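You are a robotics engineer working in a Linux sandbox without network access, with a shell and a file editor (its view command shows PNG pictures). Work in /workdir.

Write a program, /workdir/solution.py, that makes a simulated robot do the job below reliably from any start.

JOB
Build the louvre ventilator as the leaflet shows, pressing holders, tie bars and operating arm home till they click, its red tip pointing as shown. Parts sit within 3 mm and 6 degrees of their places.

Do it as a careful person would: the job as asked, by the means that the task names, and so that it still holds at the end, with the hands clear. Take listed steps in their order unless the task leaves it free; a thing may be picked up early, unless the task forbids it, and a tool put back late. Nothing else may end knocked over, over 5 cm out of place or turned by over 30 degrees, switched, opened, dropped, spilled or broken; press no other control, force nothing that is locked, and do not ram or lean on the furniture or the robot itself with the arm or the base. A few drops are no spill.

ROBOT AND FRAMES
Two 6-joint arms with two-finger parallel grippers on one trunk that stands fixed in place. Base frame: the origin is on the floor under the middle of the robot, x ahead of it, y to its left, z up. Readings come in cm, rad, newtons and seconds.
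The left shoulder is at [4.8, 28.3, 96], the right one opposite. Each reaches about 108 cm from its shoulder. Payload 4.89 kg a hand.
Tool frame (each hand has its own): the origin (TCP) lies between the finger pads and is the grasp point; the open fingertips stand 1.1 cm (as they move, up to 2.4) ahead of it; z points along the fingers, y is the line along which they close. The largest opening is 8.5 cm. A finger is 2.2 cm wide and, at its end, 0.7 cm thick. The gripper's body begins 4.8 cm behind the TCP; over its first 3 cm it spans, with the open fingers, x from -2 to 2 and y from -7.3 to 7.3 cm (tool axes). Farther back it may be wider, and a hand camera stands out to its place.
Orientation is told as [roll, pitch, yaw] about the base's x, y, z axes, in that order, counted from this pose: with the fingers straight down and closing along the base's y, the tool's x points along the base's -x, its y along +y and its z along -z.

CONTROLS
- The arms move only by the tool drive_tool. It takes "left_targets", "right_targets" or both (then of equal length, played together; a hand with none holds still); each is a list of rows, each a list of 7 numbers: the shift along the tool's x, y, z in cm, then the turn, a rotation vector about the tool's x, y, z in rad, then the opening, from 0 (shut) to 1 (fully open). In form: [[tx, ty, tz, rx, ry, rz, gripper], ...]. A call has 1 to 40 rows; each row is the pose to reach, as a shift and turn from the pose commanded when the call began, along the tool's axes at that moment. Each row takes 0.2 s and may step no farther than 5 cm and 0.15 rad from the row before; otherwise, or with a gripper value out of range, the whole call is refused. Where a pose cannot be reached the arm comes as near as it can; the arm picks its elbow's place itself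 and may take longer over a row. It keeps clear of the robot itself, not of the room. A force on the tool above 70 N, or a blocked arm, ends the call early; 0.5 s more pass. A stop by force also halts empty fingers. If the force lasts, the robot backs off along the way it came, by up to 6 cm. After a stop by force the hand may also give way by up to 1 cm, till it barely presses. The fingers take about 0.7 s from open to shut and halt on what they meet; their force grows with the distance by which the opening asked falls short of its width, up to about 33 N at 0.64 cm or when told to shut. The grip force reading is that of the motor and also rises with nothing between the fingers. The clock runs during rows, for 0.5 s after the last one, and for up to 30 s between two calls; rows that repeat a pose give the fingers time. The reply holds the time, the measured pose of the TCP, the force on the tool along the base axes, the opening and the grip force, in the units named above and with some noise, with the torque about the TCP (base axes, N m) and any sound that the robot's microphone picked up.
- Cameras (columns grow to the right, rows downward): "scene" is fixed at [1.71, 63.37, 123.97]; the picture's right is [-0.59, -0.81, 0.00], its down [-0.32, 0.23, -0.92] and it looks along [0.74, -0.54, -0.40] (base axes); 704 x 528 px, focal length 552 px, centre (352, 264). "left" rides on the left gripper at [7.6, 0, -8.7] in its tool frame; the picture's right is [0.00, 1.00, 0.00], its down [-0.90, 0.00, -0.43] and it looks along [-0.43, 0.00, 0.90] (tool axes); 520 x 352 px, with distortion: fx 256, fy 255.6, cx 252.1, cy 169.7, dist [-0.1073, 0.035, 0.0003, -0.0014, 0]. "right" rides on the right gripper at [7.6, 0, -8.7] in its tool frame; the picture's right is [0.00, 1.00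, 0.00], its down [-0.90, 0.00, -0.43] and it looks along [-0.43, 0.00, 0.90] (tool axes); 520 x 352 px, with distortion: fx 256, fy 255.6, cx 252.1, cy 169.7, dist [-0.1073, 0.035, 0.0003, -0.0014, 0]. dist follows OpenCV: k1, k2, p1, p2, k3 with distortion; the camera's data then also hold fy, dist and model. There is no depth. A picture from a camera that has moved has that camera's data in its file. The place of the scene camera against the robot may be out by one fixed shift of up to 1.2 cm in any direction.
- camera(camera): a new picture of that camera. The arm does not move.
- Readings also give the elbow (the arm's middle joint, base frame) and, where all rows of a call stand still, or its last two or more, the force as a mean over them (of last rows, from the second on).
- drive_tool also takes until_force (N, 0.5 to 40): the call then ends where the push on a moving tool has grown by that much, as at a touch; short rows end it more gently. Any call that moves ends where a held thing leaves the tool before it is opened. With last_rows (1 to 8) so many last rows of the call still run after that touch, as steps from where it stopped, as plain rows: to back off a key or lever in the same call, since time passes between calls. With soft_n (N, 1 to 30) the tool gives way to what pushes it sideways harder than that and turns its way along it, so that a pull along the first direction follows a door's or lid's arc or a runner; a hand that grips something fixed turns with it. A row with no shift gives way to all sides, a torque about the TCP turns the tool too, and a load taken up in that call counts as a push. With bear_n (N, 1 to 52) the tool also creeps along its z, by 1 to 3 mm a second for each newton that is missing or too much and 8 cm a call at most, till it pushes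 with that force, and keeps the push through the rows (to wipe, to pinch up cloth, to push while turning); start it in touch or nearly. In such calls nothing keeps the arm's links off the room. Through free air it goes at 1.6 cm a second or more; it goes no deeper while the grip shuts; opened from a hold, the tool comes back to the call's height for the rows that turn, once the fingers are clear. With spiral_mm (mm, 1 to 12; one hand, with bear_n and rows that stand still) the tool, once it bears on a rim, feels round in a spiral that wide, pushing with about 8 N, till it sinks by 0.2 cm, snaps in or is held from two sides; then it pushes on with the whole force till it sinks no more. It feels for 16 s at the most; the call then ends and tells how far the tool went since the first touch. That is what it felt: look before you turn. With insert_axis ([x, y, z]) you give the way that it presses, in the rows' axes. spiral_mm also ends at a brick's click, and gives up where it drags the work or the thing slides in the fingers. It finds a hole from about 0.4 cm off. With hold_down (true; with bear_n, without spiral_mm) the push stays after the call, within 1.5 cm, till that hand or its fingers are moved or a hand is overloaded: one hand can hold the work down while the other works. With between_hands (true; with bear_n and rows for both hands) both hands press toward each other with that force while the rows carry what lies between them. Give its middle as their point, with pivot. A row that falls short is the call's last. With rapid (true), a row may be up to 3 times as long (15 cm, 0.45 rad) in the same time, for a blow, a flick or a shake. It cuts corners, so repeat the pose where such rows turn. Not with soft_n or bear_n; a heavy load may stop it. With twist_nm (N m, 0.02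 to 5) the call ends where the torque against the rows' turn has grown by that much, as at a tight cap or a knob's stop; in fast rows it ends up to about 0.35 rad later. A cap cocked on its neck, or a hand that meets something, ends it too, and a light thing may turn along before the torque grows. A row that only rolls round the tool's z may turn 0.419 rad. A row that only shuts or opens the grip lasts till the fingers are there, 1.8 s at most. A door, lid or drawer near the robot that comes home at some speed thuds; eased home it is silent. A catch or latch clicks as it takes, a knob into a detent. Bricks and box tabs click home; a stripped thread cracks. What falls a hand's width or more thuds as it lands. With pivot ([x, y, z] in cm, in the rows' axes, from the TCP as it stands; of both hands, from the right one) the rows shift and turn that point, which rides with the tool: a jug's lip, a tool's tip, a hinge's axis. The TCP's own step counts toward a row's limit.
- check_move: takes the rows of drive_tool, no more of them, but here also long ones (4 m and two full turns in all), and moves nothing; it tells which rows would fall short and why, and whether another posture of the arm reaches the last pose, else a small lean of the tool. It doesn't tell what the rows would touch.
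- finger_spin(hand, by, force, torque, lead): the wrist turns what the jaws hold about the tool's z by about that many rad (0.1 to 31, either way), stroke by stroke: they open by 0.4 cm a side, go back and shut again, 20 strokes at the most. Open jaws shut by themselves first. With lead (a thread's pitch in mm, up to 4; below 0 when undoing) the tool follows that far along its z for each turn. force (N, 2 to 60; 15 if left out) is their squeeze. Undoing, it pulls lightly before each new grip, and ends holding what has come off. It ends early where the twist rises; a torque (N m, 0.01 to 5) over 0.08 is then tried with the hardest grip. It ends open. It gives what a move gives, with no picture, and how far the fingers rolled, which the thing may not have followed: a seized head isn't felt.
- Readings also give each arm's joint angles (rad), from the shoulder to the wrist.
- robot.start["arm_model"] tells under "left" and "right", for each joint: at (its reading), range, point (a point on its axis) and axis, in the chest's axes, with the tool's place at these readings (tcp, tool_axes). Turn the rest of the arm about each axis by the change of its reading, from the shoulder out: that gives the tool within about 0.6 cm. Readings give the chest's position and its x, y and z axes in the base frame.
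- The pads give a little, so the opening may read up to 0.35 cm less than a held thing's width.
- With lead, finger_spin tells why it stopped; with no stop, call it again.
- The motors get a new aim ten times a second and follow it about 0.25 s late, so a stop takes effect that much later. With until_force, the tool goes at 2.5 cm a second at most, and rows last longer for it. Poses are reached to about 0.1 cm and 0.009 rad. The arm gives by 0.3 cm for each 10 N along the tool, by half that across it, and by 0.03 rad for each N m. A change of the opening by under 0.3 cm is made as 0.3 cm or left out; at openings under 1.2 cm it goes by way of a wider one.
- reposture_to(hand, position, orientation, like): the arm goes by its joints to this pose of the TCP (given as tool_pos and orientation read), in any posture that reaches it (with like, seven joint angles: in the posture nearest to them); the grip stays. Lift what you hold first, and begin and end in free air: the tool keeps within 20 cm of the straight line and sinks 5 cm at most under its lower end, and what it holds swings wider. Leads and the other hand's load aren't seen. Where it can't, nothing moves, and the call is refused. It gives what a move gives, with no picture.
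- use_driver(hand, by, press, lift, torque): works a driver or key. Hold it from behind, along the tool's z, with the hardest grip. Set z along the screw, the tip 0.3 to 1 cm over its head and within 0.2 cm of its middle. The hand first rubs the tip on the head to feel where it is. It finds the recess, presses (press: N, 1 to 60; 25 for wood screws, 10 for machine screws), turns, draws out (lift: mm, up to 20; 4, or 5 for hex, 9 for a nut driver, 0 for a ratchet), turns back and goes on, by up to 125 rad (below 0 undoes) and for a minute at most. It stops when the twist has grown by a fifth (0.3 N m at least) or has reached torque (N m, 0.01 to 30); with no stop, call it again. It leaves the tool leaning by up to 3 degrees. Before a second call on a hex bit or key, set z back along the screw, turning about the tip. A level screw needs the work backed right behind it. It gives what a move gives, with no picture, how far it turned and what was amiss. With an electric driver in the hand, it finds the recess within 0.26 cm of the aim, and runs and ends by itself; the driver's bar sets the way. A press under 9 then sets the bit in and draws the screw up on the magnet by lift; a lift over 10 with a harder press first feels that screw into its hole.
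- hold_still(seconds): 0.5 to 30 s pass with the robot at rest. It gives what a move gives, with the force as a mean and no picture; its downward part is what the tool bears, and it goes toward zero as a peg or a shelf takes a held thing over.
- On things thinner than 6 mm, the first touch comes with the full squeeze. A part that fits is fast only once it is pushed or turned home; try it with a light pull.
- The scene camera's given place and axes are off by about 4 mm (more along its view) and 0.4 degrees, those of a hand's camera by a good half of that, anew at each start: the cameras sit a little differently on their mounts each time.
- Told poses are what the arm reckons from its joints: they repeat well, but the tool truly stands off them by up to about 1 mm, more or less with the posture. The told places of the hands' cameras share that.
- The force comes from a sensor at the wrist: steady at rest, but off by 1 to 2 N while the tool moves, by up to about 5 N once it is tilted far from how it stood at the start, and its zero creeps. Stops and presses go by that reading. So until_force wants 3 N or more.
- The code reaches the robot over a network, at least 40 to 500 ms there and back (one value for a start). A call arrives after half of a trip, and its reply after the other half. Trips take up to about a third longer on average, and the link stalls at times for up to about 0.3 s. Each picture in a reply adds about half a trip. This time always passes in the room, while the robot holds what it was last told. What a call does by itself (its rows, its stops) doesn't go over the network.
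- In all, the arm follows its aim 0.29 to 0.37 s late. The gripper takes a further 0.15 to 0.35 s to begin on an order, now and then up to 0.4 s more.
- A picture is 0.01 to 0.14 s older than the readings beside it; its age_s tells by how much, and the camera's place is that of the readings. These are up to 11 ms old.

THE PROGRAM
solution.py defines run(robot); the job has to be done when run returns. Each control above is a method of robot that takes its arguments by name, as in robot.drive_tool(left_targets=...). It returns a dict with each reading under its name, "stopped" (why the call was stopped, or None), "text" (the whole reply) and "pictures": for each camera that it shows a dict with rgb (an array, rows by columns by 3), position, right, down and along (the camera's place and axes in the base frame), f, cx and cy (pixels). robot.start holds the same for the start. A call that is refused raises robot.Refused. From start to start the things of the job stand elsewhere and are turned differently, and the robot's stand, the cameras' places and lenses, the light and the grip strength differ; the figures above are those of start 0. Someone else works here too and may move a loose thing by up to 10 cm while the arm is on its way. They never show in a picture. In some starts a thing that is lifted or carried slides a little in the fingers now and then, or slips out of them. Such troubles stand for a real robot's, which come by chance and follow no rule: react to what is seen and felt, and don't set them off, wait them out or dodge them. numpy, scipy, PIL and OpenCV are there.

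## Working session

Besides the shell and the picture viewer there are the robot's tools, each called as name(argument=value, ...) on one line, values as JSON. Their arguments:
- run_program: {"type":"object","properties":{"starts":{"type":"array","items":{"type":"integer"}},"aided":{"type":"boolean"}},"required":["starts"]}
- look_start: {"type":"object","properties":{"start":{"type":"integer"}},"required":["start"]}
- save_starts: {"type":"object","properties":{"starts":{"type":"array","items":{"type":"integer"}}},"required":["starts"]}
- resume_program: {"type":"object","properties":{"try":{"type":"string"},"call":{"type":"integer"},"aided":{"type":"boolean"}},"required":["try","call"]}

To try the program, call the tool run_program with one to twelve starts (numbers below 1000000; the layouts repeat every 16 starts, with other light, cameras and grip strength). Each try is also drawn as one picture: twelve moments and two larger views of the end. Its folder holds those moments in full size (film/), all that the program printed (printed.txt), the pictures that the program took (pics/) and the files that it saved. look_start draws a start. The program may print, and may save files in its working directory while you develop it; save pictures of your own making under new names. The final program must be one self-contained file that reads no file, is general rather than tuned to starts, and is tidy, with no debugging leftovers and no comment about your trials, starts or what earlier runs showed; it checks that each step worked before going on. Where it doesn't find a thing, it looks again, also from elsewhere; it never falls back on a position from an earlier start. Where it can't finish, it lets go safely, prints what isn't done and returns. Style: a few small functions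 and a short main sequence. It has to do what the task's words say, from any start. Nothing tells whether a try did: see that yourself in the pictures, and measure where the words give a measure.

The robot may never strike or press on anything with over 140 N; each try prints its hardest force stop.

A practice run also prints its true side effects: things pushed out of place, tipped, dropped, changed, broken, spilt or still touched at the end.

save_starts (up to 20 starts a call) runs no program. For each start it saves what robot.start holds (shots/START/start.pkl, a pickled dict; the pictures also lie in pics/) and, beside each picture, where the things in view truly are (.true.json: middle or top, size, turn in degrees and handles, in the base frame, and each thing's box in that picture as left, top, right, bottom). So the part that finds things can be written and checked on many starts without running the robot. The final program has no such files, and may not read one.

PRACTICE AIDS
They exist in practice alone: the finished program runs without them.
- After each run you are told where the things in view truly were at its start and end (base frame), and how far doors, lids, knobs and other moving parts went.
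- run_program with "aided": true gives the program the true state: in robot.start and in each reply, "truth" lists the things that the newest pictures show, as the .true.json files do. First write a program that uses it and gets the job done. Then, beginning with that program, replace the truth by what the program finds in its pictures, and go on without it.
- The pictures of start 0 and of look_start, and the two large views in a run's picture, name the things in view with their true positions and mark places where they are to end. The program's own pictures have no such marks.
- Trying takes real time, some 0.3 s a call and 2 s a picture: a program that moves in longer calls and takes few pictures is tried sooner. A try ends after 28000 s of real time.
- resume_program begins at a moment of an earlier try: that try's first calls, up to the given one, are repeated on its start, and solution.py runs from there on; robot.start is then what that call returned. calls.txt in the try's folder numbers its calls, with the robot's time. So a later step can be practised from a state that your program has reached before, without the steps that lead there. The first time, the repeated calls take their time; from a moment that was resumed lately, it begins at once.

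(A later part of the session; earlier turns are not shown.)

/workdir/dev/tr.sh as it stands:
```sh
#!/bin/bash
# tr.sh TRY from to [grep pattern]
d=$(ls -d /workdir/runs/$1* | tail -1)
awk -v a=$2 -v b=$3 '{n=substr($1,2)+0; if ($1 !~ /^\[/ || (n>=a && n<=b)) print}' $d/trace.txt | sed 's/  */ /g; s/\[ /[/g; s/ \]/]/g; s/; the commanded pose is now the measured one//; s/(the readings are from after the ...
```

```bash
cd /workdir && dev/tr.sh 039_start55 555 585 '.' 230; echo; dev/tr.sh 039_start62 548 575 '.' 230
```

```text
[555] drive l [77.74 -13.6 89.91 0.07 -20.23 -0.11] miss [0.05 0.03 -0.27] F [-0.2 -0.5 -0.7] [0.03 -0.07 0.06] w 1.07 
[555] press_home 0.0s
[556] drive l [77.78 -13.55 89.89 -0.11 -19.88 -0.] miss [0.04 0.05 -0.02] F [-0.4 -0.7 -0.8] [0.03 -0.1 0.06] w 8.53 
[557] fit frame p1/1 n684 s0.71 w0.68 [77.63 -0.19 74. 0. 0. -0.01] d [-0.02 0.01 0. 0. 0. 0.] 
[557] fit frame p1/1 n684 s0.71 w0.66 [77.63 -0.18 74. 0. 0. -0.09] d [-0.02 0.03 0. 0. 0. -0.08] 
[558] fit frame p1/1 n820 s0.65 w0.58 [77.64 -0.05 73.84 -0.01 0.01 -0.01] d [0.01 0.14 -0.16 -0.01 0.01 0.] 
[558] fit slat p2/2 n92 s0.75 w0.75 [77.68 -13.63 76.59 0. -0.16 0.05] d [-0.02 -0.04 -0.01 0. -0.16 0.] ERR [-0.03 -0.03 -0.01] 0
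[558] is_seated True 0.0s
[558] FILLED slat 5 [77.68 -13.63 76.59 0. -0.16 0.05] t 1059
[559] drive l [51.73 51.78 106.21 0.11 0. 0.34] miss [-0.27 -0.22 0.21] F [-0.2 -0.8 -0.5] [0.1 -0.03 0.01] w 8.53 
[561] drive r [83.48 -3.64 97.49 2.2 1.74 -51.68] miss [-0.04 -0.01 0.06] F [0.6 0.6 -0.1] [-0.09 0.06 -0.02] w 8.48 
[563] drive r [82.6 -3.76 97.41 0.22 2.81 0.11] miss [0.05 -0.03 -0.02] F [0.5 0.6 0.2] [-0.07 0.06 0.] w 8.48 
[565] drive r [82.52 -2.91 97.4 -2.4 0.55 74.48] miss [0.02 0.01 -0.03] F [0.2 0.2 -0.3] [-0.04 0.01 -0.02] w 8.48 
[566] fit frame p1/1 n928 s0.63 w0.58 [77.63 -0.14 74. 0. 0. -0.01] d [-0.01 0.04 0. 0. 0. 0.] 
[566] fit frame p1/1 n928 s0.63 w0.58 [77.63 -0.15 74. 0. 0. 0.05] d [-0. 0.04 0. 0. 0. 0.06] 
[566] fit frame p1/1 n1254 s0.65 w0.61 [77.62 -0.19 74.07 -0. 0.02 0.13] d [-0.01 -0.05 0.07 -0. 0.02 0.14] 
[566] fit frame p1/1 n927 s0.64 w0.58 [77.62 -0.16 74.05 0. 0.01 0.06] d [-0.01 -0.01 0.05 0. 0.01 0.07] 
[566] fit frame p1/1 n1388 s0.65 w0.59 [77.65 -0.16 74.03 0.01 0.03 -0.03] d [0.02 -0.01 0.03 0.01 0.03 -0.02] 
[566] fit holder p3/3 n237 s0.64 w0.65 [88.93 13.25 74.6 -0.22 -0.08 -0.01] d [0. 0. 0. -0.21 0.04 -0.] ERR [-0.08 0.08 -0.] 0
[566] fit holder p3/3 n215 s0.62 w0.63 [88.93 6.55 74.6 -0.08 0.21 -0.01] d [-0. 0. -0. -0. 0.03 -0.] ERR [-0.15 0.06 -0.] 0
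[566] fit holder p3/3 n257 s0.61 w0.60 [88.93 -0.15 74.6 -0.11 -0.15 -0.01] d [-0. -0. 0. -0. -0.62 0.] ERR [-0.09 0.07 -0.] 0
[566] fit holder p3/3 n246 s0.57 w0.55 [88.93 -6.85 74.6 -0.21 0.4 -0.01] d [0. 0. -0. -0.18 0.18 0.] ERR [-0.04 0.07 -0.] 0
[566] fit holder p3/3 n216 s0.53 w0.51 [88.93 -13.55 74.6 -0.05 0.36 -0.01] d [0. 0. 0. 0.04 -0.17 -0.] ERR [-0.04 0.06 -0.] 0
[566] straighten 1.1s
[566] choose ('right', array([87.19, -36.86, 74. , 0. , 0. , 0.71]), 'hold', array([-3.9 , 0. , 2.82, 0. , -24. , 0.]), 0.0) 0.3s
[567] drive r [83.22 -36.9 89.85 0.13 -24.24 0.97] miss [-0.07 0.01 0.19] F [0.2 0.8 -0.5] [-0.11 0. -0.05] w 8.48 
[568] fit tie bar p1/1 n87 s0.89 w0.89 [87.17 -36.87 74. 0. 0. 0.69] d [-0.01 -0.01 0. 0. 0. -0.02] ERR [-0.03 0.03 0.] 0
[569] drive r [83.34 -36.97 89.89 0.28 -23.89 0.4] miss [0.07 -0.05 0.04] F [-0.1 1. -0.7] [-0.14 -0.05 -0.08] w 2.52 
[570] drive r [83.27 -36.92 77.58 0.5 -23.89 0.92] miss [-0. -0. 0.26] F [-0.1 0.5 1.8] [-0.07 0.02 -0.03] w 2.52 stopped in row 5 (right hand): the force on the tool changed by as much as was asked; the commanded pose now lies on
[570] !! take Moved the tie bar is in the way of the fingers
[570] !! fill Moved the tie bar is in the way of the fingers
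[571] drive r [83.27 -36.91 90.13 0.5 -23.89 0.92] miss [0. 0.01 -0.02] F [-0.3 0.3 -0.4] [-0.05 -0.07 -0.02] w 2.52 
[572] drive r [85.4 -34.61 101.12 2.04 1.49 -51.28] miss [-0.02 0.05 -0.] F [0.2 0.6 -0.3] [-0.09 0.01 -0.02] w 8.53 
[574] drive r [84.36 -36.89 101.17 -0.15 2.69 -0.52] miss [0.01 -0.02 0.05] F [0.5 0.8 0.] [-0.1 0.06 -0.02] w 8.53 
[576] drive r [86.46 -39.62 101.11 -2.55 0.88 74.71] miss [0.04 -0.03 -0.01] F [0.3 0.9 -0.4] [-0.13 0.04 -0.01] w 8.53 
[577] fit tie bar p3/3 n407 s0.13 w0.10 [86.47 -27.74 76.46 0.02 0.34 4.78] d [-0.05 0.36 0.36 0.02 0.34 -0.19] 
[577] fit tie bar p3/3 n384 s0.13 w0.10 [93.42 -27.22 76.47 0.04 0.2 4.61] d [-0.07 0.27 0.37 0.04 0.2 -0.36] 
[577] fit tie bar p0/3 n0 s0.00 w0.00 [81.14 27.55 76.9 0. 0. 3.94] d [0. 0. 0. 0. 0. 0.] 
[577] fit tie bar p0/3 n0 s0.00 w0.00 [80.31 39.52 76.9 0. 0. 3.94] d [0. 0. 0. 0. 0. 0.] 
[577] fit tie bar p2/3 n115 s0.41 w0.32 [88.91 -0.16 84.61 0.65 -0.09 90.33] d [-0.05 -0.04 0.11 0.65 -0.09 0.18] 
[577] fit tie bar p0/3 n0 s0.00 w0.00 [66.33 -0.14 84.5 0. 0. 90.08] d [0. 0. 0. 0. 0. -0.] 
[577] seen_seated False [87.17 -36.87 74. 0. 0. 0.69] 0.2s
[577] fit tie bar p3/3 n389 s0.89 w0.85 [95.55 -35.08 74.03 -1.82 0.03 0.65] d [-0.08 -0.01 0.03 -1.82 0.04 0.65] ERR [-0.05 -0.06 0.03] 0
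[577] fit tie bar p3/3 n360 s0.57 w0.52 [95.52 -34.76 74.44 90.89 1.31 0.67] d [-0.1 -0.19 -0.26 0.9 0.32 0.67] ERR [-0.08 -0.26 -0.07] 0
[577] fit tie bar p3/3 n406 s0.68 w0.58 [88.86 -35.15 74.01 -1.58 -0.05 0.62] d [-0.11 -0.08 0.01 -1.58 -0.04 0.62] 
[577] fit tie bar p3/3 n402 s0.65 w0.51 [102.26 -34.99 74.01 -1.12 -0.03 0.68] d [2.44 0.08 0.01 -1.12 -0.02 0.68] 
[577] fit tie bar p3/3 n384 s0.50 w0.44 [97.32 -34.73 74.42 91.03 0.99 0.69] d [-2.5 -0.16 -0.28 1.04 -0.13 0.69] ERR [1.73 -0.23 -0.09] 0
[577] fit tie bar p3/3 n398 s0.64 w0.51 [102.27 -34.99 74. -1.22 -0.04 0.69] d [0. 0.08 -0. -1.22 -0.03 0.69] 
[577] fit tie bar p3/3 n362 s0.58 w0.49 [82.16 -35.23 74.01 -1.29 -0. 0.7] d [1.93 0.19 0.01 -1.29 -0.02 -1.4] 
[577] locate tie bar True [95.55 -35.08 74.03 -1.82 0.03 0.65] 1.1s
[579] drive r [83.55 -3.52 97.46 2.15 1.54 -51.91] miss [0.06 0.06 0.03] F [0.1 0.3 0.1] [-0.03 -0.01 -0.02] w 8.53 
[581] drive r [82.51 -3.74 97.5 0.28 2.58 0.17] miss [-0.01 -0.05 0.07] F [0.6 0.8 -0.2] [-0.1 0.06 0.01] w 8.53 
[583] drive r [82.49 -2.83 97.42 -2.45 0.8 74.37] miss [0.02 0.05 -0.01] F [0.6 0.4 -0.1] [-0.05 0.07 -0.02] w 8.53 
[584] fit frame p1/1 n917 s0.65 w0.60 [77.65 -0.16 74. 0. 0. -0.01] d [0.02 -0.02 0. 0. 0. 0.] 
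[584] fit frame p1/1 n917 s0.66 w0.61 [77.66 -0.17 74. 0. 0. 0.09] d [0.03 -0.03 0. 0. 0. 0.1] 
[584] fit frame p1/1 n1231 s0.65 w0.61 [77.64 -0.19 74.06 0.01 0.01 0.13] d [-0.01 -0.03 0.06 0.01 0.01 0.14] 
[584] fit frame p1/1 n917 s0.68 w0.60 [77.64 -0.18 74.05 0.01 0.02 0.08] d [-0.01 -0.02 0.05 0.01 0.02 0.09] 
[584] fit frame p1/1 n1383 s0.66 w0.61 [77.67 -0.15 74.05 0.02 0.02 -0.02] d [0.02 0.01 0.05 0.02 0.02 -0.01] 
[584] fit holder p3/3 n206 s0.61 w0.60 [88.95 13.24 74.6 -0.26 -0.04 -0.01] d [0. 0. 0. -0.04 0.04 -0.] ERR [-0.05 0.06 -0.] 0
[584] fit holder p3/3 n216 s0.66 w0.68 [88.95 6.54 74.6 -0.13 0.14 -0.01] d [0. 0. -0. -0.06 -0.07 0.] ERR [-0.14 0.05 -0.] 0
[584] fit holder p3/3 n255 s0.60 w0.55 [88.95 -0.16 74.6 -0.27 -0.15 -0.01] d [0. 0. 0. -0.16 -0.01 -0.] ERR [-0.07 0.06 -0.] 0
[584] fit holder p3/3 n247 s0.57 w0.56 [88.95 -6.86 74.6 -0.19 0.24 -0.01] d [0. 0. -0. 0.03 -0.15 0.] ERR [-0.03 0.06 -0.] 0
[584] fit holder p3/3 n214 s0.57 w0.57 [88.95 -13.56 74.6 -0.06 0.29 -0.01] d [0. -0. 0. -0.01 -0.07 0.] ERR [-0.03 0.04 -0.] 0
[584] straighten 1.0s
[584] choose ('right', array([93.32, -47.31, 74. , 0. , 0. , 162.62]), 'hold', array([3.9 , 0. , 2.82, 0. , 24. , 180.]), 3.1) 0.3s

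[548] drive l [77.07 -8.42 89.82 0.37 -9.4 -0.17] miss [-0.01 0.02 -0.28] F [-0.1 0.2 0.] [-0.07 -0.01 -0.01] w 1.07 
[548] press_home 0.0s
[549] drive l [77.07 -8.43 89.81 0.42 -9.4 0.11] miss [0. -0.01 -0.01] F [-0.8 0.3 0.4] [-0.09 -0.11 0.] w 8.51 
[550] fit frame p1/1 n598 s0.66 w0.58 [77. 5.05 74. 0. 0. -0.19] d [0.01 -0.03 0. 0. 0. 0.] 
[550] fit frame p1/1 n598 s0.67 w0.59 [77. 5.04 74. 0. 0. -0.12] d [0.01 -0.03 0. 0. 0. 0.07] 
[551] fit frame p1/1 n855 s0.71 w0.66 [77.01 5.11 73.93 -0.01 0.02 -0.19] d [0.01 0.06 -0.07 -0.01 0.02 0.] 
[551] fit slat p2/2 n112 s0.81 w0.79 [77.03 -8.39 76.59 0. 0.11 -0.17] d [0.01 -0.02 -0.01 0. 0.11 0.] ERR [-0.06 0.01 -0.01] 0
[551] is_seated True 0.0s
[551] FILLED slat 5 [77.03 -8.39 76.59 0. 0.11 -0.17] t 1085
[552] drive l [85.2 7.15 97.35 -2.29 1.45 51.51] miss [-0.04 0.06 -0.08] F [-0.4 0.3 -0.4] [-0.08 -0.06 -0.02] w 8.51 
[554] drive l [84.3 7.08 97.45 -0.12 2.69 0.11] miss [0.02 -0.03 0.02] F [-0.3 0.1 0.1] [-0.04 -0.06 -0.01] w 8.51 
[556] drive l [84.37 6.25 97.45 2.62 0.61 -74.43] miss [0.04 -0. 0.02] F [-0.3 0.7 0.] [-0.11 -0.07 -0.02] w 8.51 
[557] fit frame p1/1 n940 s0.67 w0.63 [76.98 5.02 74. 0. 0. -0.19] d [-0.02 -0.03 0. 0. 0. 0.] 
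[557] fit frame p1/1 n940 s0.68 w0.63 [76.98 5.01 74. 0. 0. -0.17] d [-0.02 -0.04 0. 0. 0. 0.02] 
[557] fit frame p1/1 n1118 s0.70 w0.65 [76.93 5.03 74.04 -0.02 -0.03 -0.15] d [-0.05 0.01 0.04 -0.02 -0.03 0.04] 
[557] fit frame p1/1 n936 s0.69 w0.63 [76.97 5.01 74.04 -0.01 -0.02 -0.17] d [-0.01 -0. 0.04 -0.01 -0.02 0.01] 
[557] fit frame p1/1 n1317 s0.69 w0.65 [76.96 5. 74. 0.01 -0.02 -0.1] d [-0.02 -0.01 -0. 0.01 -0.02 0.09] 
[557] fit holder p3/3 n230 s0.62 w0.59 [88.32 18.38 74.6 -0.15 0.28 -0.19] d [0. -0. 0. -0.04 -0.07 0.] ERR [0.05 -0.01 -0.] 0
[557] fit holder p3/3 n187 s0.64 w0.59 [88.3 11.68 74.6 -0.03 -0.2 -0.19] d [0. 0. 0. -0.05 -0.16 -0.] ERR [0.08 -0.02 -0.] 0
[557] fit holder p3/3 n244 s0.67 w0.62 [88.28 4.98 74.6 -0.05 0.04 -0.19] d [0. -0. -0. -0.07 0.13 -0.] ERR [-0.02 -0.02 -0.] 0
[557] fit holder p3/3 n210 s0.67 w0.58 [88.26 -1.72 74.6 0.04 -0.01 -0.19] d [-0. 0. -0. -0.02 -0.01 -0.] ERR [0.06 -0.02 -0.] 0
[557] fit holder p3/3 n243 s0.67 w0.68 [88.24 -8.42 74.6 0.23 0.25 -0.19] d [0. -0. 0. 0.11 -0.12 -0.] ERR [-0.04 -0.04 -0.] 0
[557] straighten 1.0s
[557] choose ('right', array([85.21, -44.44, 74. , 0. , 0. , 14.71]), 'hold', array([-3.9 , 0. , 2.82, 0. , -24. , 0.]), 0.0) 0.3s
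[558] drive r [81.53 -45.47 89.74 6.01 -23.24 14.9] miss [0.09 -0.04 0.08] F [0.2 -0.1 1.6] [-0.03 0.17 0.02] w 8.51 
[559] fit tie bar p1/1 n87 s0.92 w0.92 [85.29 -44.39 74. 0. 0. 14.7] d [0.08 0.05 0. 0. 0. -0.01] 
[560] drive r [81.43 -45.46 89.74 6.01 -23.24 14.9] miss [-0.09 -0.08 0.] F [0.1 -0.3 1.7] [0. 0.15 0.03] w 2.55 
[561] drive r [81.56 -45.32 77.6 6.01 -23.24 14.9] miss [0.04 0.06 0.28] F [0.8 -0.3 2.9] [0.02 0.23 0.08] w 2.55 stopped in row 6 (right hand): the force on the tool changed by as much as was asked; the commanded pose now lies on
[561] !! take Moved the tie bar is in the way of the fingers
[561] !! fill Moved the tie bar is in the way of the fingers
[562] drive r [81.53 -45.33 90.12 6.01 -23.24 14.9] miss [-0.03 -0.01 -0.03] F [0. -0.4 1.] [0.03 0.09 0.03] w 2.55 
[563] drive r [83.58 -42.15 101.12 2.02 1.6 -51.51] miss [0.04 0.03 -0.] F [-0.2 0.2 1.] [-0.04 -0.01 0.] w 8.51 
[565] drive r [82.45 -44.43 101.16 -0.06 2.58 0.06] miss [-0.02 -0.04 0.04] F [0.2 0.5 1.6] [-0.07 0.06 0.01] w 8.51 
[567] drive r [84.53 -47.12 101.11 -2.55 0.89 74.31] miss [-0.01 -0.01 -0.01] F [-0.5 0.9 0.8] [-0.14 -0.03 0.02] w 8.51 
[568] fit tie bar p3/3 n264 s0.20 w0.17 [80.44 -21.79 76.47 -0. 0.08 6.13] d [-0.02 0.15 0.37 -0. 0.08 -0.08] 
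[568] fit tie bar p3/3 n321 s0.16 w0.14 [87.17 -21.04 76.38 -0.05 0.44 6.18] d [-0.25 0.14 0.28 -0.05 0.44 -0.02] 
[568] fit tie bar p0/3 n0 s0.00 w0.00 [71.63 42.62 76.9 0. 0. 175.02] d [0. 0. 0. 0. 0. 0.] 
[568] fit tie bar p0/3 n0 s0.00 w0.00 [70.59 30.67 76.9 0. 0. 175.02] d [0. 0. 0. 0. 0. 0.] 
[568] fit tie bar p0/3 n0 s0.00 w0.00 [88.29 4.98 84.5 0. 0. 89.83] d [0. 0. 0. 0. 0. 0.] 
[568] fit tie bar p0/3 n0 s0.00 w0.00 [65.68 5.05 84.5 0. 0. 89.85] d [0. 0. 0. 0. 0. -0.] 
[568] seen_seated False [85.29 -44.39 74. 0. 0. 14.7] 0.2s
[568] fit tie bar p3/3 n407 s0.80 w0.78 [91.87 -43.44 73.98 1.49 0.33 15.] d [-0.12 -0.15 -0.02 1.49 0.32 0.31] 
[568] fit tie bar p3/3 n374 s0.59 w0.52 [91.71 -42.88 74.4 83.18 22.14 14.77] d [-0.15 -0.07 -0.3 -3.86 -0.75 0.09] 
[568] fit tie bar p3/3 n406 s0.80 w0.78 [91.87 -43.47 73.97 0.25 -0.04 14.98] d [2.33 0.52 -0.03 0.25 -0.04 0.29] 
[568] fit tie bar p3/3 n380 s0.59 w0.52 [91.69 -42.89 74.43 82.89 22.01 14.75] d [2.28 0.62 -0.27 -4.16 -0.87 0.07] 
[568] fit tie bar p3/3 n410 s0.62 w0.53 [85.41 -45.22 73.93 -0.99 -0.36 14.97] d [-0.28 -0.18 -0.07 -0.99 -0.35 0.28] 
[568] fit tie bar p3/3 n418 s0.59 w0.48 [98.35 -41.71 73.96 1.33 0.4 14.96] d [2.51 0.53 -0.04 1.33 0.4 0.27] 
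[568] fit tie bar p3/3 n410 s0.61 w0.52 [85.4 -45.2 73.96 0.13 -0. 14.95] d [2.16 0.54 -0.04 0.13 -0.01 0.26] 
[568] locate tie bar True [91.87 -43.44 73.98 1.49 0.33 15.] 1.2s
[570] drive l [85.2 7.13 97.45 -2.17 1.5 51.62] miss [-0.02 0.08 0.02] F [-0.4 0.3 -0.2] [-0.07 -0.05 0.] w 8.51 
[572] drive l [84.33 7.04 97.38 -0.11 2.69 -0.] miss [0.06 -0.04 -0.05] F [0.2 0.6 0.4] [-0.12 0.03 0.] w 8.51 
[574] drive l [84.3 6.26 97.46 2.53 0.76 -74.6] miss [-0.01 0.04 0.03] F [-0.2 0.6 0.4] [-0.12 -0.04 -0.01] w 8.51 
[575] fit frame p1/1 n936 s0.68 w0.62 [76.95 5.02 74. 0. 0. -0.19] d [-0.03 0.01 0. 0. 0. 0.] 
[575] fit frame p1/1 n936 s0.68 w0.63 [76.94 5.02 74. 0. 0. -0.15] d [-0.04 0. 0. 0. 0. 0.04] 
[575] fit frame p1/1 n1115 s0.70 w0.65 [76.96 5.03 74.03 -0.01 -0.01 -0.14] d [0.01 0. 0.03 -0.01 -0.01 0.05] 
[575] fit frame p1/1 n937 s0.69 w0.62 [76.94 5.02 74.03 -0. -0.01 -0.16] d [-0.01 -0. 0.03 -0. -0.01 0.03] 
[575] fit frame p1/1 n1314 s0.69 w0.65 [76.95 4.98 74.01 0.02 -0.01 -0.08] d [0.01 -0.04 0.01 0.02 -0.01 0.11] 
[575] fit holder p3/3 n230 s0.63 w0.61 [88.29 18.39 74.6 -0.24 0.41 -0.19] d [0. 0. 0. -0.09 0.13 0.] ERR [0.03 0.01 -0.] 0
[575] fit holder p3/3 n186 s0.64 w0.61 [88.27 11.69 74.6 -0.07 -0.34 -0.19] d [0. -0. 0. -0.04 -0.14 -0.] ERR [0.03 -0.01 -0.] 0
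[575] fit holder p3/3 n246 s0.67 w0.68 [88.25 4.99 74.6 -0.01 0.01 -0.19] d [0. -0. 0. 0.04 -0.04 -0.] ERR [-0.05 -0.01 -0.] 0
[575] fit holder p3/3 n209 s0.69 w0.63 [88.22 -1.71 74.6 0.03 -0.12 -0.19] d [0. 0. -0. -0.01 -0.11 -0.] ERR [0.01 -0.02 -0.] 0
[575] fit holder p3/3 n243 s0.69 w0.70 [88.2 -8.41 74.6 0.24 0.26 -0.19] d [0. 0. 0. 0.01 0.01 -0.] ERR [-0.07 -0.04 -0.] 0
[575] straighten 1.0s
[575] choose ('right', array([86.8 , -31.33, 74. , 0. , 0. , 1.54]), 'hold', array([-3.9 , 0. , 2.82, 0. , -24. , 0.]), 0.0) 0.3s
```

```bash
cd /workdir && dev/tr.sh 039_start55 585 745 'tie bar|bring_in|line_up|feel|stopped|FILLED|heard|choose|nudge|straighten' 210 | head -120
```

```text
[587] fit tie bar p1/1 n88 s0.87 w0.87 [93.25 -47.29 74. 0. 0. 162.68] d [-0.06 0.02 0. 0. 0. 0.06] 
[590] fit tie bar p1/1 n81 s0.82 w0.81 [93.26 -47.27 74. 0. 0. 162.63] d [0. 0.02 0. 0. 0. -0.05] 
[600] fit tie bar p2/2 n205 s0.90 w0.85 [84.54 -0.23 88.97 -0.41 -0.21 -89.9] d [-0.01 -0.02 -0. -0.19 0. 0.18] 
[600] fit tie bar p2/2 n205 s0.90 w0.86 [84.54 -0.23 88.97 -0.41 -0.21 -89.9] d [-0.01 -0.02 -0. -0.18 0. 0.18] 
[600] line_up 0.5s
[605] feel_in 0.0s
[609] TEXT heard: snap
[610] bring_in 0.5s
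[615] fit tie bar p2/2 n225 s0.78 w0.74 [88.97 -0.2 84.44 -0.12 -0. 90.26] d [-0.02 -0.01 -0.06 -0.12 -0. 0.16] 
[615] FILLED far tie bar [88.97 -0.2 84.44 -0.12 -0. 90.26] t 1184
[623] choose ('right', array([66.4 , -0.12, 74.6 , 0.01, 0.52, -0.01]), 'hold', array([0. , 0. , 8.9, 0. , -28. , 0.]), 0.0) 0.0s
[633] nudge 0.5s
[633] choose ('right', array([66.33, -6.78, 74.6 , 0.01, 0.49, -0.01]), 'hold', array([0. , 0. , 8.9, 0. , -28. , 0.]), 0.0) 0.0s
[644] nudge 0.5s
[650] choose ('right', array([66.38, -0.12, 74.6 , 0.03, 2.02, -0.01]), 'hold', array([0. , 0. , 8.9, 0. , -28. , 0.]), 0.0) 0.0s
[662] nudge 0.5s
[668] straighten 5.2s
[668] choose ('right', array([95.55, -35.08, 74.03, -1.82, 0.03, 0.65]), 'hold', array([-3.63, 0. , 2.76, 0. , -12. , 0.]), 3.1) 0.2s
[670] fit tie bar p1/1 n92 s0.85 w0.85 [95.53 -35.08 74.03 -1.82 0.03 0.69] d [-0.01 0.01 -0. 0. 0. 0.04] ERR [-0.07 -0.06 0.03] 0
[673] fit tie bar p1/1 n90 s0.86 w0.84 [95.57 -35.03 74.03 -1.82 0.03 0.63] d [0.04 0.04 -0. -0. -0. -0.06] ERR [-0.03 -0.02 0.03] 0
[683] fit tie bar p2/2 n224 s0.87 w0.79 [61.9 -0.09 89.07 0.09 0.11 -89.61] d [-0.02 -0. 0.02 -0.04 -0. 0.14] ERR [-0.1 0.01 0.07] 1
[683] fit tie bar p2/2 n224 s0.87 w0.79 [61.9 -0.09 89.07 0.09 0.11 -89.61] d [-0.02 -0. 0.02 -0.04 -0. 0.14] ERR [-0.1 0.01 0.07] 1
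[683] line_up 0.5s
[686] feel_in 0.0s
[689] fit tie bar p2/2 n224 s0.87 w0.80 [61.93 -0.14 88.7 0.21 0.34 -89.59] d [0.02 -0.01 0. 0. -0. 0.06] ERR [-0.06 0.06 0.1] 1
[689] fit tie bar p2/2 n224 s0.87 w0.80 [61.93 -0.14 88.7 0.21 0.34 -89.59] d [0.02 -0.01 0. 0.01 -0. 0.06] ERR [-0.06 0.06 0.1] 1
[689] line_up 0.5s
[693] feel_in 0.0s
[696] fit tie bar p2/2 n225 s0.86 w0.79 [61.88 -0.12 88.75 -0.04 0.39 -90.07] d [-0.01 -0.01 0. -0.14 0. -0.01] ERR [-0.01 -0.02 0.05] 0
[696] fit tie bar p2/2 n225 s0.86 w0.79 [61.88 -0.12 88.75 -0.04 0.39 -90.07] d [-0.01 -0.01 -0. -0.14 0. -0.01] ERR [-0.01 -0.02 0.05] 0
[696] line_up 0.5s
[700] feel_in 0.0s
[703] fit tie bar p2/2 n225 s0.87 w0.79 [61.93 -0.13 88.79 -0.21 -0. -89.59] d [0.02 -0. 0. -0.11 -0. -0.] ERR [-0.07 -0.02 0.09] 1
[703] fit tie bar p2/2 n225 s0.87 w0.79 [61.94 -0.13 88.79 -0.22 -0. -89.59] d [0.02 -0. 0. -0.12 -0. -0.] ERR [-0.06 -0.02 0.09] 1
[703] line_up 0.5s
[707] feel_in 0.0s
[710] fit tie bar p2/2 n225 s0.87 w0.79 [61.87 -0.18 88.74 0.7 -0. -90.07] d [-0.03 -0.02 0. -0.06 -0. 0.03] ERR [-0.03 0.02 0.04] 1
[710] fit tie bar p2/2 n225 s0.87 w0.79 [61.87 -0.18 88.74 0.7 -0. -90.07] d [-0.03 -0.02 0. -0.06 -0. 0.03] ERR [-0.03 0.02 0.04] 1
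[710] line_up 0.5s
[713] feel_in 0.0s
[716] fit tie bar p2/2 n221 s0.89 w0.78 [61.9 -0.11 88.69 0.19 0.56 -90.11] d [0.04 0.03 0. 0.11 -0. -0.03] ERR [0. -0.01 0.09] 0
[716] fit tie bar p2/2 n221 s0.88 w0.78 [61.9 -0.11 88.69 0.19 0.56 -90.11] d [0.04 0.03 0. 0.12 -0. -0.03] ERR [0. -0.01 0.09] 0
[716] line_up 0.5s
[719] feel_in 0.0s
[722] fit tie bar p2/2 n225 s0.88 w0.81 [61.84 -0.12 88.67 -0.26 0.11 -90.08] d [-0.03 0.01 0.01 -0.1 0. 0.05] ERR [-0.06 0.08 0.07] 1
[722] fit tie bar p2/2 n225 s0.88 w0.81 [61.84 -0.12 88.67 -0.26 0.11 -90.08] d [-0.03 0.02 0.01 -0.1 0. 0.05] ERR [-0.06 0.08 0.07] 1
[722] line_up 0.5s
[726] feel_in 0.0s
[729] fit tie bar p2/2 n224 s0.88 w0.81 [61.85 -0.09 88.77 -0.27 0.11 -90.06] d [-0.01 -0.02 0. -0.07 0. 0.01] ERR [-0.05 0.02 0.07] 1
[729] fit tie bar p2/2 n224 s0.88 w0.81 [61.85 -0.09 88.77 -0.27 0.11 -90.06] d [-0.01 -0.03 0. -0.07 0. 0.02] ERR [-0.05 0.02 0.07] 1
[729] line_up 0.5s
[732] feel_in 0.0s
[735] fit tie bar p2/2 n219 s0.87 w0.79 [61.89 -0.11 88.83 0.05 0.17 -90.] d [0.02 0.01 -0. -0.09 0. -0.04] ERR [-0. -0.01 0.03] 0
[735] fit tie bar p2/2 n219 s0.87 w0.79 [61.89 -0.11 88.83 0.05 0.17 -90.] d [0.02 0.01 -0.01 -0.08 0. -0.04] ERR [-0. -0.01 0.03] 0
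[735] line_up 0.5s
[738] feel_in 0.0s
[738] !! bring_in Trouble the tie bar does not go in
[738] !! fill Trouble the tie bar does not go in
[742] fit tie bar p1/1 n79 s0.90 w0.86 [95.62 -35.09 87.06 -1.97 -0.03 0.63] d [-0.02 -0.06 -0.02 -0. 0.06 -0.] ERR [-0.08 0.03 0.06] 1
[742] fit tie bar p1/1 n79 s0.90 w0.86 [95.63 -35.09 87.05 -1.97 -0.04 0.63] d [-0.01 -0.06 -0.02 -0. 0.05 0.] ERR [-0.07 0.03 0.05] 1
[745] drive r [91.99 -34.93 76.77 -1.47 -11.19 0.69] miss [0.04 0. 0.22] F [0.2 0.3 -0.2] [-0.04 0.03 -0.01] w 1.41 stopped in row 23 (right hand): the force on the tool changed by as much as was asked; the com
```

```bash
cd /workdir && dev/tr.sh 039_start55 616 700 'fit holder|drive|nudge|choose' 190 | head -120
```

```text
[616] drive l [52.17 52.09 106.05 0.17 -0. -0.29] miss [0.17 0.09 0.05] F [-0.4 -0.6 -0.1] [0.07 -0.06 0.02] w 8.53 
[618] drive r [66.91 -0.73 97.44 1.94 1.89 -51.68] miss [0.11 0.02 0.01] F [0.4 0.6 -0.4] [-0.06 0.04 -0.03] w 8.48 
[620] drive r [67.08 -0.21 97.38 -0.11 2.69 -0.] miss [0.02 0.01 -0.05] F [0. 0.8 0.3] [-0.12 -0.03 -0.02] w 8.48 
[622] drive r [66.48 0.46 97.44 -2.63 0.6 74.6] miss [-0.08 0.02 0.01] F [0.5 0.3 -0.2] [-0.04 0.06 -0.03] w 8.48 
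[623] fit holder p3/3 n292 s0.69 w0.62 [66.4 13.28 74.6 -0.16 -0. -0.01] d [0. 0. 0. -0.12 0.29 -0.] ERR [-0.1 -0.01 -0.] 0
[623] fit holder p3/3 n254 s0.71 w0.63 [66.4 6.58 74.6 -0.13 0.16 -0.01] d [-0. 0. 0. -0.05 -0.01 0.] ERR [-0.09 -0.01 -0.] 0
[623] fit holder p3/3 n164 s0.67 w0.63 [66.4 -0.12 74.6 0.01 0.52 -0.01] d [0. 0. 0. 0.05 0.34 -0.] ERR [-0.05 -0.02 -0.] 0
[623] fit holder p3/3 n249 s0.60 w0.59 [66.4 -6.82 74.6 0.01 0.49 -0.01] d [0. 0. 0. 0.03 0.79 -0.] ERR [-0.06 -0.02 -0.] 1
[623] fit holder p3/3 n219 s0.55 w0.52 [66.39 -13.52 74.6 -0.3 0.16 -0.01] d [-0. -0. 0. -0.36 -0.07 0.] ERR [0.01 0.01 -0.] 0
[623] choose ('right', array([66.4 , -0.12, 74.6 , 0.01, 0.52, -0.01]), 'hold', array([0. , 0. , 8.9, 0. , -28. , 0.]), 0.0) 0.0s
[624] drive r [66.47 -0.07 89.65 0.17 -27.5 -0.11] miss [-0.01 0.05 -0.01] F [-0.4 0. -0.2] [-0.01 -0.07 0.01] w 8.48 
[626] drive r [66.47 -0.08 89.66 0.17 -27.5 -0.11] miss [0.03 0. 0.01] F [-0.3 0.3 -0.4] [-0.03 -0.08 -0.01] w 2.52 
[627] drive r [66.44 -0.14 84.04 -0.42 -27.62 0.29] miss [0.02 -0.06 0.04] F [-0.8 0.4 0.2] [-0.07 -0.1 -0.03] w 2.52 
[628] drive r [66.46 -0.14 83.49 0.17 -27.5 -0.11] miss [0.05 -0.06 -0.01] F [-0.3 0.4 0.3] [-0.07 -0.03 -0.03] w 2.52 
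[629] drive r [66.46 -0.15 83.5 0.17 -27.5 -0.11] miss [0. -0.01 0.01] F [-0.4 0. 0.3] [-0.06 -0.05 -0.01] w 1.36 
[630] drive r [66.35 -0.07 83.5 -0.11 -28.3 0.] miss [0.01 0.01 0.01] F [0.5 -1.6 0.2] [-0.19 -0.1 -0.02] w 1.36 
[631] drive r [66.34 -0.07 83.5 -0.11 -28.3 0.] miss [-0. 0.01 0.01] F [0.6 -1.9 0.1] [-0.15 -0.1 0.] w 1.36 
[632] drive r [66.33 -0.04 83.49 0.17 -27.9 -0.23] miss [-0.01 0.03 -0.01] F [0. 0.2 -0.4] [-0.03 -0.05 -0.02] w 2.04 
[633] drive r [66.29 -0.07 90.18 0.17 -27.9 -0.23] miss [-0.04 -0.03 0.01] F [-0.5 0.4 -0.4] [-0.06 -0.09 -0.04] w 2.04 
[633] nudge 0.5s
[633] choose ('right', array([66.33, -6.78, 74.6 , 0.01, 0.49, -0.01]), 'hold', array([0. , 0. , 8.9, 0. , -28. , 0.]), 0.0) 0.0s
[634] drive r [66.41 -6.73 89.62 -0.06 -27.73 0.] miss [0. 0.05 -0.04] F [0.1 1.1 -0.2] [-0.14 0. -0.08] w 8.53 
[636] drive r [66.45 -6.85 89.62 -0.06 -27.73 0.] miss [-0. -0.03 0.] F [-0.7 0.7 0.] [-0.1 -0.09 -0.06] w 2.60 
[637] drive r [66.42 -6.85 84.06 0.2 -27.33 -0.17] miss [-0.01 -0.03 0.06] F [-0.5 0.5 0.2] [-0.07 -0.07 -0.03] w 2.60 
[638] drive r [66.42 -6.82 83.43 -0.42 -27.39 0.17] miss [-0. -0. -0.07] F [-0.2 0.4 -0.2] [-0.06 -0.04 -0.03] w 2.60 
[639] drive r [66.42 -6.79 83.44 -0.37 -27.39 0.06] miss [0. 0.03 0.01] F [-0.2 0.8 0.1] [0.06 -0.04 0.] w 1.36 
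[640] drive r [66.33 -6.84 83.43 0.31 -28.02 0.17] miss [0.02 -0.02 -0.] F [-0.9 -0.4 -0.4] [-0.1 -0.06 -0.01] w 1.36 
[641] drive r [66.27 -6.78 83.45 0.09 -28.42 0.4] miss [-0.04 0.04 0.02] F [0.2 0.2 0.2] [-0.06 -0.02 -0.03] w 1.36 
[642] drive r [66.34 -6.83 83.44 0.09 -27.9 -0.4] miss [0.03 -0.01 0.01] F [-1. 0.8 -0.2] [0.01 -0.03 0.01] w 1.36 
[643] drive r [66.34 -6.83 83.44 0.14 -27.91 -0.52] miss [0. 0. 0.] F [-0.2 0.6 -0.1] [-0.09 -0.06 -0.03] w 2.04 
[644] drive r [66.31 -6.83 90.17 0.14 -27.91 -0.52] miss [-0.03 0. -0.01] F [-0.2 0.4 -1.] [-0.05 -0.1 -0.04] w 2.04 
[644] nudge 0.5s
[645] drive r [66.79 -0.54 97.41 1.64 1.44 -51.68] miss [0.02 0.1 -0.02] F [-0.1 0.2 -0.5] [-0.03 -0.03 -0.03] w 8.53 
[647] drive r [67.02 -0.13 97.43 0.1 2.58 0.23] miss [-0.01 -0.03 -0.] F [-0.4 0.1 -0.2] [-0.02 -0.08 -0.02] w 8.53 
[649] drive r [66.52 0.55 97.41 -2.49 0.88 74.2] miss [-0.01 -0.01 -0.02] F [0. 0.4 0.4] [-0.03 -0.02 -0.01] w 8.53 
[650] fit holder p3/3 n299 s0.70 w0.62 [66.38 13.28 74.6 -0.17 -0.02 -0.01] d [-0. -0. 0. -0.01 -0.02 0.] ERR [-0.12 0. -0.] 0
[650] fit holder p3/3 n255 s0.72 w0.66 [66.38 6.58 74.6 -0.14 0.2 -0.01] d [0. 0. 0. -0.01 0.03 -0.] ERR [-0.1 -0. -0.] 0
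[650] fit holder p3/3 n162 s0.70 w0.48 [66.38 -0.12 74.6 0.03 2.02 -0.01] d [0. -0. 0. 0.03 2.25 0.] ERR [0.07 -0.02 -0.] 0
[650] fit holder p3/3 n249 s0.57 w0.53 [66.38 -6.82 74.6 0.37 0.12 -0.01] d [0. 0. 0. 0.37 0.35 0.] ERR [-0.01 -0.05 -0.] 1
[650] fit holder p2/3 n213 s0.54 w0.53 [66.38 -13.52 74.6 -0.25 0.18 -0.01] d [0. 0. -0. 0.05 0.02 -0.] ERR [-0.01 0.01 -0.] 0
[650] choose ('right', array([66.38, -0.12, 74.6 , 0.03, 2.02, -0.01]), 'hold', array([0. , 0. , 8.9, 0. , -28. , 0.]), 0.0) 0.0s
[651] drive r [66.71 -0.1 89.64 0.24 -26.18 0.29] miss [0.02 0.02 -0.02] F [0. -0.3 0.1] [0.02 0. 0.01] w 8.53 
[653] drive r [66.79 -0.14 89.66 -0.39 -25.9 -0.23] miss [-0.04 -0.03 0.02] F [-0.7 0. 0.] [-0.02 -0.09 -0.01] w 2.52 
[654] drive r [66.73 -0.08 84.06 0.28 -26.18 0.11] miss [0.01 0.03 0.07] F [-0.1 0.2 0.1] [-0.04 -0.02 -0.03] w 2.52 
[655] drive r [66.71 -0.1 83.44 -0.04 -25.5 -0.34] miss [0.01 0.01 -0.05] F [0.2 0.3 -0.3] [-0.04 0. -0.03] w 2.52 
[656] drive r [66.71 -0.1 83.45 -0.04 -25.5 -0.34] miss [0. 0. 0.01] F [0. 0.2 -0.2] [-0.06 -0.06 -0.04] w 1.36 
[657] drive r [66.38 -0.11 83.49 0.22 -27.79 0.11] miss [0.02 -0.01 0.04] F [1.2 0.6 1.4] [0. 0.01 -0.01] w 1.36 
[658] drive r [66.37 -0.05 83.51 0.03 -27.9 0.4] miss [0.01 0.05 0.06] F [1. 1.7 2.5] [0.13 -0.02 -0.01] w 1.36 
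[659] drive r [66.34 -0.07 83.51 -0.22 -28.07 -0.23] miss [-0.02 0.03 0.06] F [1.6 1.9 4.7] [0.07 -0.09 0.01] w 1.36 
[660] drive r [66.39 -0.12 83.48 0.14 -27.73 -0.4] miss [0.03 -0.02 0.03] F [1.5 2.7 3.7] [0.13 -0.18 -0.03] w 1.36 
[661] drive r [66.39 -0.12 83.48 0.2 -27.73 -0.4] miss [0. 0. 0.] F [-0.4 0.6 -0.4] [-0.09 -0.08 -0.05] w 2.04 
[662] drive r [66.41 -0.12 89.95 -0.19 -27.39 -0.17] miss [0.02 0. -0.23] F [-0.3 0.3 -0.8] [-0.05 -0.1 -0.04] w 2.04 
[662] nudge 0.5s
[663] drive r [66.78 -0.67 97.45 2.19 1.76 -51.28] miss [-0.04 -0.03 0.02] F [0. 0.6 -0.6] [-0.08 0.01 -0.02] w 8.53 
[665] drive r [67.08 -0.12 97.41 0.13 2.52 -0.29] miss [0. -0.02 -0.02] F [0. 0.5 -0.4] [-0.07 -0.02 -0.02] w 8.53 
[667] drive r [66.59 0.55 97.44 -2.59 0.72 74.48] miss [0.01 -0.01 0.01] F [0.2 0.2 0.1] [-0.01 0.01 -0.03] w 8.53 
[668] fit holder p3/3 n311 s0.70 w0.63 [66.42 13.27 74.6 -0.24 0.05 -0.01] d [0. -0. 0. -0.07 0.07 -0.] ERR [-0.08 -0.01 -0.] 0
[668] fit holder p3/3 n254 s0.71 w0.66 [66.41 6.57 74.6 -0.2 0.19 -0.01] d [-0. 0. 0. -0.06 -0.01 0.] ERR [-0.07 -0.01 -0.] 0
[668] fit holder p3/3 n151 s0.69 w0.46 [66.41 -0.13 74.6 0.19 -0.41 -0.01] d [0. 0. 0. 0.19 -0.19 0.] ERR [0.07 -0.05 -0.] 2
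[668] fit holder p3/3 n257 s0.58 w0.57 [66.41 -6.83 74.6 0.18 0.25 -0.01] d [0. 0. 0. -0.19 0.14 0.] ERR [-0.06 -0.05 -0.] 0
[668] fit holder p2/3 n213 s0.56 w0.52 [66.41 -13.53 74.6 -0.3 0.19 -0.01] d [-0. 0. 0. -0.05 0.01 0.] ERR [0.03 -0.01 -0.] 0
[668] choose ('right', array([95.55, -35.08, 74.03, -1.82, 0.03, 0.65]), 'hold', array([-3.63, 0. , 2.76, 0. , -12. , 0.]), 3.1) 0.2s
[669] drive r [92.03 -34.96 89.71 -1.67 -12.02 1.32] miss [0.11 0.07 0.09] F [-0.5 0.2 -0.3] [-0.04 -0.1 -0.02] w 8.53 
[671] drive r [91.93 -34.87 89.71 -1.81 -12.06 0.92] miss [0.02 0.05 0.] F [-0.4 -0.1 -0.4] [0. -0.09 -0.02] w 2.60 
[672] drive r [91.92 -34.99 77.33 -1.81 -12.06 0.92] miss [0.01 0.02 0.04] F [0. 0.7 0.1] [-0.09 -0.02 -0.04] w 2.60 
[674] drive r [91.93 -35. 76.74 -1.42 -11.61 1.43] miss [-0.01 -0.01 -0.05] F [0.2 0.1 0.2] [-0.02 0.02 -0.02] w 2.60 
[675] drive r [91.92 -35. 76.76 -1.44 -11.72 1.32] miss [-0.01 0. 0.02] F [0. 0.3 0.4] [-0.05 -0.1 -0.03] w 1.41 
[676] drive r [91.92 -35.02 89.75 -1.52 -11.77 0.92] miss [-0.01 -0.03 0.] F [-0.4 0.1 -1.1] [-0.02 -0.07 -0.02] w 1.41 
[678] drive r [61.99 3.49 91.68 -11.52 0.06 -89.73] miss [0.07 -0.03 -0.03] F [0.1 0.4 -0.5] [-0.03 0. -0.03] w 1.41 
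[680] drive l [36.31 10.71 109.82 -14.67 -34.61 -22.8] miss [0.07 -0.03 0.14] F [-0.2 -0.3 0.2] [-0.04 -0.02 0.07] w 8.53 
[681] drive r [61.91 3.55 91.77 -11.52 0.06 -89.73] miss [0.01 0. 0.06] F [-0.3 0.2 -0.6] [0.02 -0.05 -0.03] w 1.41 
[684] drive r [66.39 3.55 89.31 -11.8 -0.22 -90.3] miss [-0.05 -0.01 -0.04] F [0.2 0.4 0.2] [-0.01 0.01 -0.03] w 1.41 
[685] drive r [66.46 3.49 88.61 -11.4 0.15 -90.18] miss [0.02 -0.07 -0.04] F [0.1 0.3 -0.1] [0.01 -0.01 -0.03] w 1.41 
[686] drive r [66.44 3.62 88.38 -12.09 -0.05 -90.3] miss [0. 0.06 0.28] F [-0.2 0.8 5.7] [-0.32 -0.05 -0.01] w 1.41 
[687] drive r [61.93 3.51 91.41 -11.4 0.29 -89.73] miss [-0.01 -0.05 -0.29] F [0.3 0.8 -0.7] [-0.08 0.03 -0.02] w 1.41 
[690] drive r [66.54 3.56 89.42 -11.69 0.06 -90.3] miss [0.03 -0.02 0.08] F [-0.2 0.9 0.2] [-0.08 -0.05 0.01] w 1.41 
[691] drive r [66.46 3.64 88.63 -11.69 0.06 -90.3] miss [-0.05 0.06 -0.01] F [0.2 0.5 0.1] [-0.01 0.02 -0.03] w 1.41 
[692] drive r [66.55 3.52 88.61 -11.69 0.06 -90.3] miss [0.04 -0.06 -0.03] F [0. 0.3 -0.1] [-0.01 -0.01 -0.01] w 1.41 
[693] drive r [66.53 3.64 88.39 -11.52 -0.53 -89.9] miss [0.02 0.06 0.3] F [0.3 -0.3 4.2] [-0.16 0. -0.01] w 1.41 
[694] drive r [61.92 3.54 91.45 -11.52 0.44 -90.18] miss [0.01 -0.04 -0.24] F [0.6 0.9 -0.3] [-0.09 0.08 -0.04] w 1.41 
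[697] drive r [66.3 3.54 89.35 -11.4 -0.2 -90.41] miss [-0. -0.04 -0.] F [0.4 1.1 0.] [-0.1 0.04 -0.05] w 1.41 
[698] drive r [66.35 3.66 88.67 -11.4 0.45 -89.67] miss [0.05 0.08 0.02] F [0.4 0.4 0.2] [-0.02 0.04 -0.04] w 1.41 
[699] drive r [66.27 3.57 88.66 -11.35 -0.2 -90.41] miss [-0.03 -0.01 0.01] F [-0.3 0.4 -0.4] [-0.03 -0.06 -0.02] w 1.41 
[700] drive r [66.29 3.6 88.3 -11.92 0.09 -90.41] miss [-0.01 0.02 0.2] F [0.7 0. 3.6] [-0.17 -0.03 -0.04] w 1.41 
```

```bash
cd /workdir && dev/tr.sh 039_start55 745 900 'fit holder p3|nudge|choose|FILLED|heard|line_up|fit tie' 190 | head -90
```

```text
[753] fit holder p3/3 n301 s0.69 w0.61 [66.37 13.29 74.6 -0.17 -0.06 -0.01] d [-0. -0. 0. 0.07 -0.11 0.] ERR [-0.13 0. -0.] 0
[753] fit holder p3/3 n253 s0.72 w0.68 [66.37 6.59 74.6 -0.12 0.07 -0.01] d [0. 0. 0. 0.08 -0.11 0.] ERR [-0.12 0. -0.] 0
[753] fit holder p3/3 n146 s0.70 w0.57 [66.37 -0.11 74.6 -0.53 0.13 -0.01] d [0. -0. -0. -0.72 0.54 -0.] ERR [-0.12 -0.06 -0.] 1
[753] fit holder p3/3 n257 s0.57 w0.55 [66.37 -6.81 74.6 0.02 0.34 -0.01] d [0. 0. -0. -0.16 0.09 0.] ERR [0. -0.01 -0.] 0
[753] choose ('right', array([66.37, -0.11, 74.6 , -0.53, 0.13, -0.01]), 'hold', array([0. , 0. , 8.9, 0. , -28. , 0.]), 0.0) 0.0s
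[764] nudge 0.5s
[764] choose ('right', array([66.37, -13.49, 74.6 , 1.18, 0.31, -0.01]), 'hold', array([0. , 0. , 8.9, 0. , -28. , 0.]), 0.0) 0.0s
[774] nudge 0.4s
[780] fit holder p3/3 n311 s0.70 w0.65 [66.4 13.26 74.6 -0.2 -0.03 -0.01] d [0. 0. 0. -0.03 0.03 -0.] ERR [-0.1 -0.02 -0.] 0
[780] fit holder p3/3 n252 s0.72 w0.68 [66.4 6.56 74.6 -0.17 0.08 -0.01] d [0. -0. 0. -0.06 0.01 0.] ERR [-0.09 -0.03 -0.] 0
[780] fit holder p3/3 n157 s0.71 w0.60 [66.4 -0.14 74.6 0.18 0.42 -0.01] d [0. -0. 0. 0.18 0.65 0.] ERR [-0.06 -0.06 -0.] 0
[780] fit holder p3/3 n252 s0.57 w0.54 [66.39 -6.84 74.6 -0.11 0.35 -0.01] d [0. 0. 0. -0.13 0.01 0.] ERR [-0.07 -0.03 -0.] 0
[780] choose ('right', array([66.4 , -0.14, 74.6 , 0.18, 0.42, -0.01]), 'hold', array([0. , 0. , 8.9, 0. , -28. , 0.]), 0.0) 0.0s
[790] nudge 0.5s
[790] choose ('right', array([66.36, -13.51, 74.6 , 1.31, -0.58, -0.01]), 'hold', array([0. , 0. , 8.9, 0. , -28. , 0.]), 0.0) 0.0s
[800] nudge 0.4s
[806] fit holder p3/3 n311 s0.70 w0.63 [66.37 13.27 74.6 -0.24 0.03 -0.01] d [0. -0. 0. -0.04 0.06 -0.] ERR [-0.13 -0.01 -0.] 0
[806] fit holder p3/3 n254 s0.71 w0.66 [66.37 6.57 74.6 -0.21 0.1 -0.01] d [0. 0. -0. -0.04 0.02 -0.] ERR [-0.12 -0.01 -0.] 0
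[806] fit holder p3/3 n154 s0.69 w0.56 [66.37 -0.13 74.6 0.14 0.03 -0.01] d [-0. 0. -0. 0.14 0.26 0.] ERR [-0.03 -0.04 -0.] 1
[806] fit holder p3/3 n252 s0.59 w0.57 [66.37 -6.83 74.6 0.01 0.47 -0.01] d [-0. 0. 0. 0.12 0.12 -0.] ERR [-0.09 -0.03 -0.] 0
[806] choose ('right', array([66.37, -6.83, 74.6 , 0.01, 0.47, -0.01]), 'hold', array([0. , 0. , 8.9, 0. , -28. , 0.]), 0.0) 0.0s
[816] nudge 0.5s
[822] fit holder p3/3 n303 s0.71 w0.64 [66.38 13.26 74.6 -0.22 -0.05 -0.01] d [-0. 0. -0. 0.02 -0.07 0.] ERR [-0.13 -0.01 -0.] 0
[822] fit holder p3/3 n254 s0.70 w0.68 [66.37 6.56 74.6 -0.19 0.14 -0.01] d [0. 0. 0. 0.03 0.03 -0.] ERR [-0.11 -0.02 -0.] 0
[822] fit holder p3/3 n171 s0.71 w0.66 [66.37 -0.14 74.6 0.07 0.43 -0.01] d [0. 0. 0. -0.07 0.4 0.] ERR [0.01 -0.04 -0.] 0
[822] fit holder p3/3 n251 s0.57 w0.56 [66.37 -6.84 74.6 0.32 -0.25 -0.01] d [0. -0. 0. 0.32 -0.02 0.] ERR [-0.05 -0.07 -0.] 1
[822] choose ('right', array([95.57, -35.03, 74.03, -1.82, 0.03, 0.63]), 'hold', array([-3.63, 0. , 2.76, 0. , -12. , 0.]), 3.1) 0.2s
[824] fit tie bar p1/1 n92 s0.86 w0.87 [95.6 -35.04 74.03 -1.82 0.03 0.62] d [0.03 -0.01 0. -0. -0. -0.01] ERR [0. -0.03 0.03] 0
[827] fit tie bar p1/1 n89 s0.86 w0.84 [95.61 -35. 74.03 -1.82 0.03 0.61] d [0.01 0.04 -0. -0. -0. -0.01] ERR [0.01 0.01 0.03] 0
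[839] fit tie bar p2/2 n224 s0.87 w0.79 [61.91 -0.08 89. -0.27 0.22 -89.83] d [-0.02 -0.02 0.03 -0.26 0. 0.23] ERR [-0.09 0.02 0.1] 1
[839] fit tie bar p2/2 n224 s0.87 w0.80 [61.91 -0.08 89. -0.27 0.22 -89.82] d [-0.02 -0.02 0.04 -0.26 0. 0.24] ERR [-0.09 0.02 0.1] 1
[839] line_up 0.5s
[849] TEXT heard: snap
[855] fit tie bar p2/2 n235 s0.73 w0.66 [66.37 -0.05 84.49 -0.11 -0. 89.91] d [-0.04 0.05 -0.01 -0.11 -0. -0.22] ERR [-0.03 0.05 0.09] 0
[855] FILLED near tie bar [66.37 -0.05 84.49 -0.11 -0. 89.91] t 1673
[855] choose ('right', array([63.69, -30.36, 74. , 0. , 0. , -69.5]), 'hold', array([0. , 0. , 3.15, 0. , 0. , 0.]), 0.0) 0.0s
[869] line_up 0.4s
[883] TEXT heard: snap
[888] FILLED operating arm [72.62 -18.04 77.73 -0. -0.52 -1.01] t 1738
```

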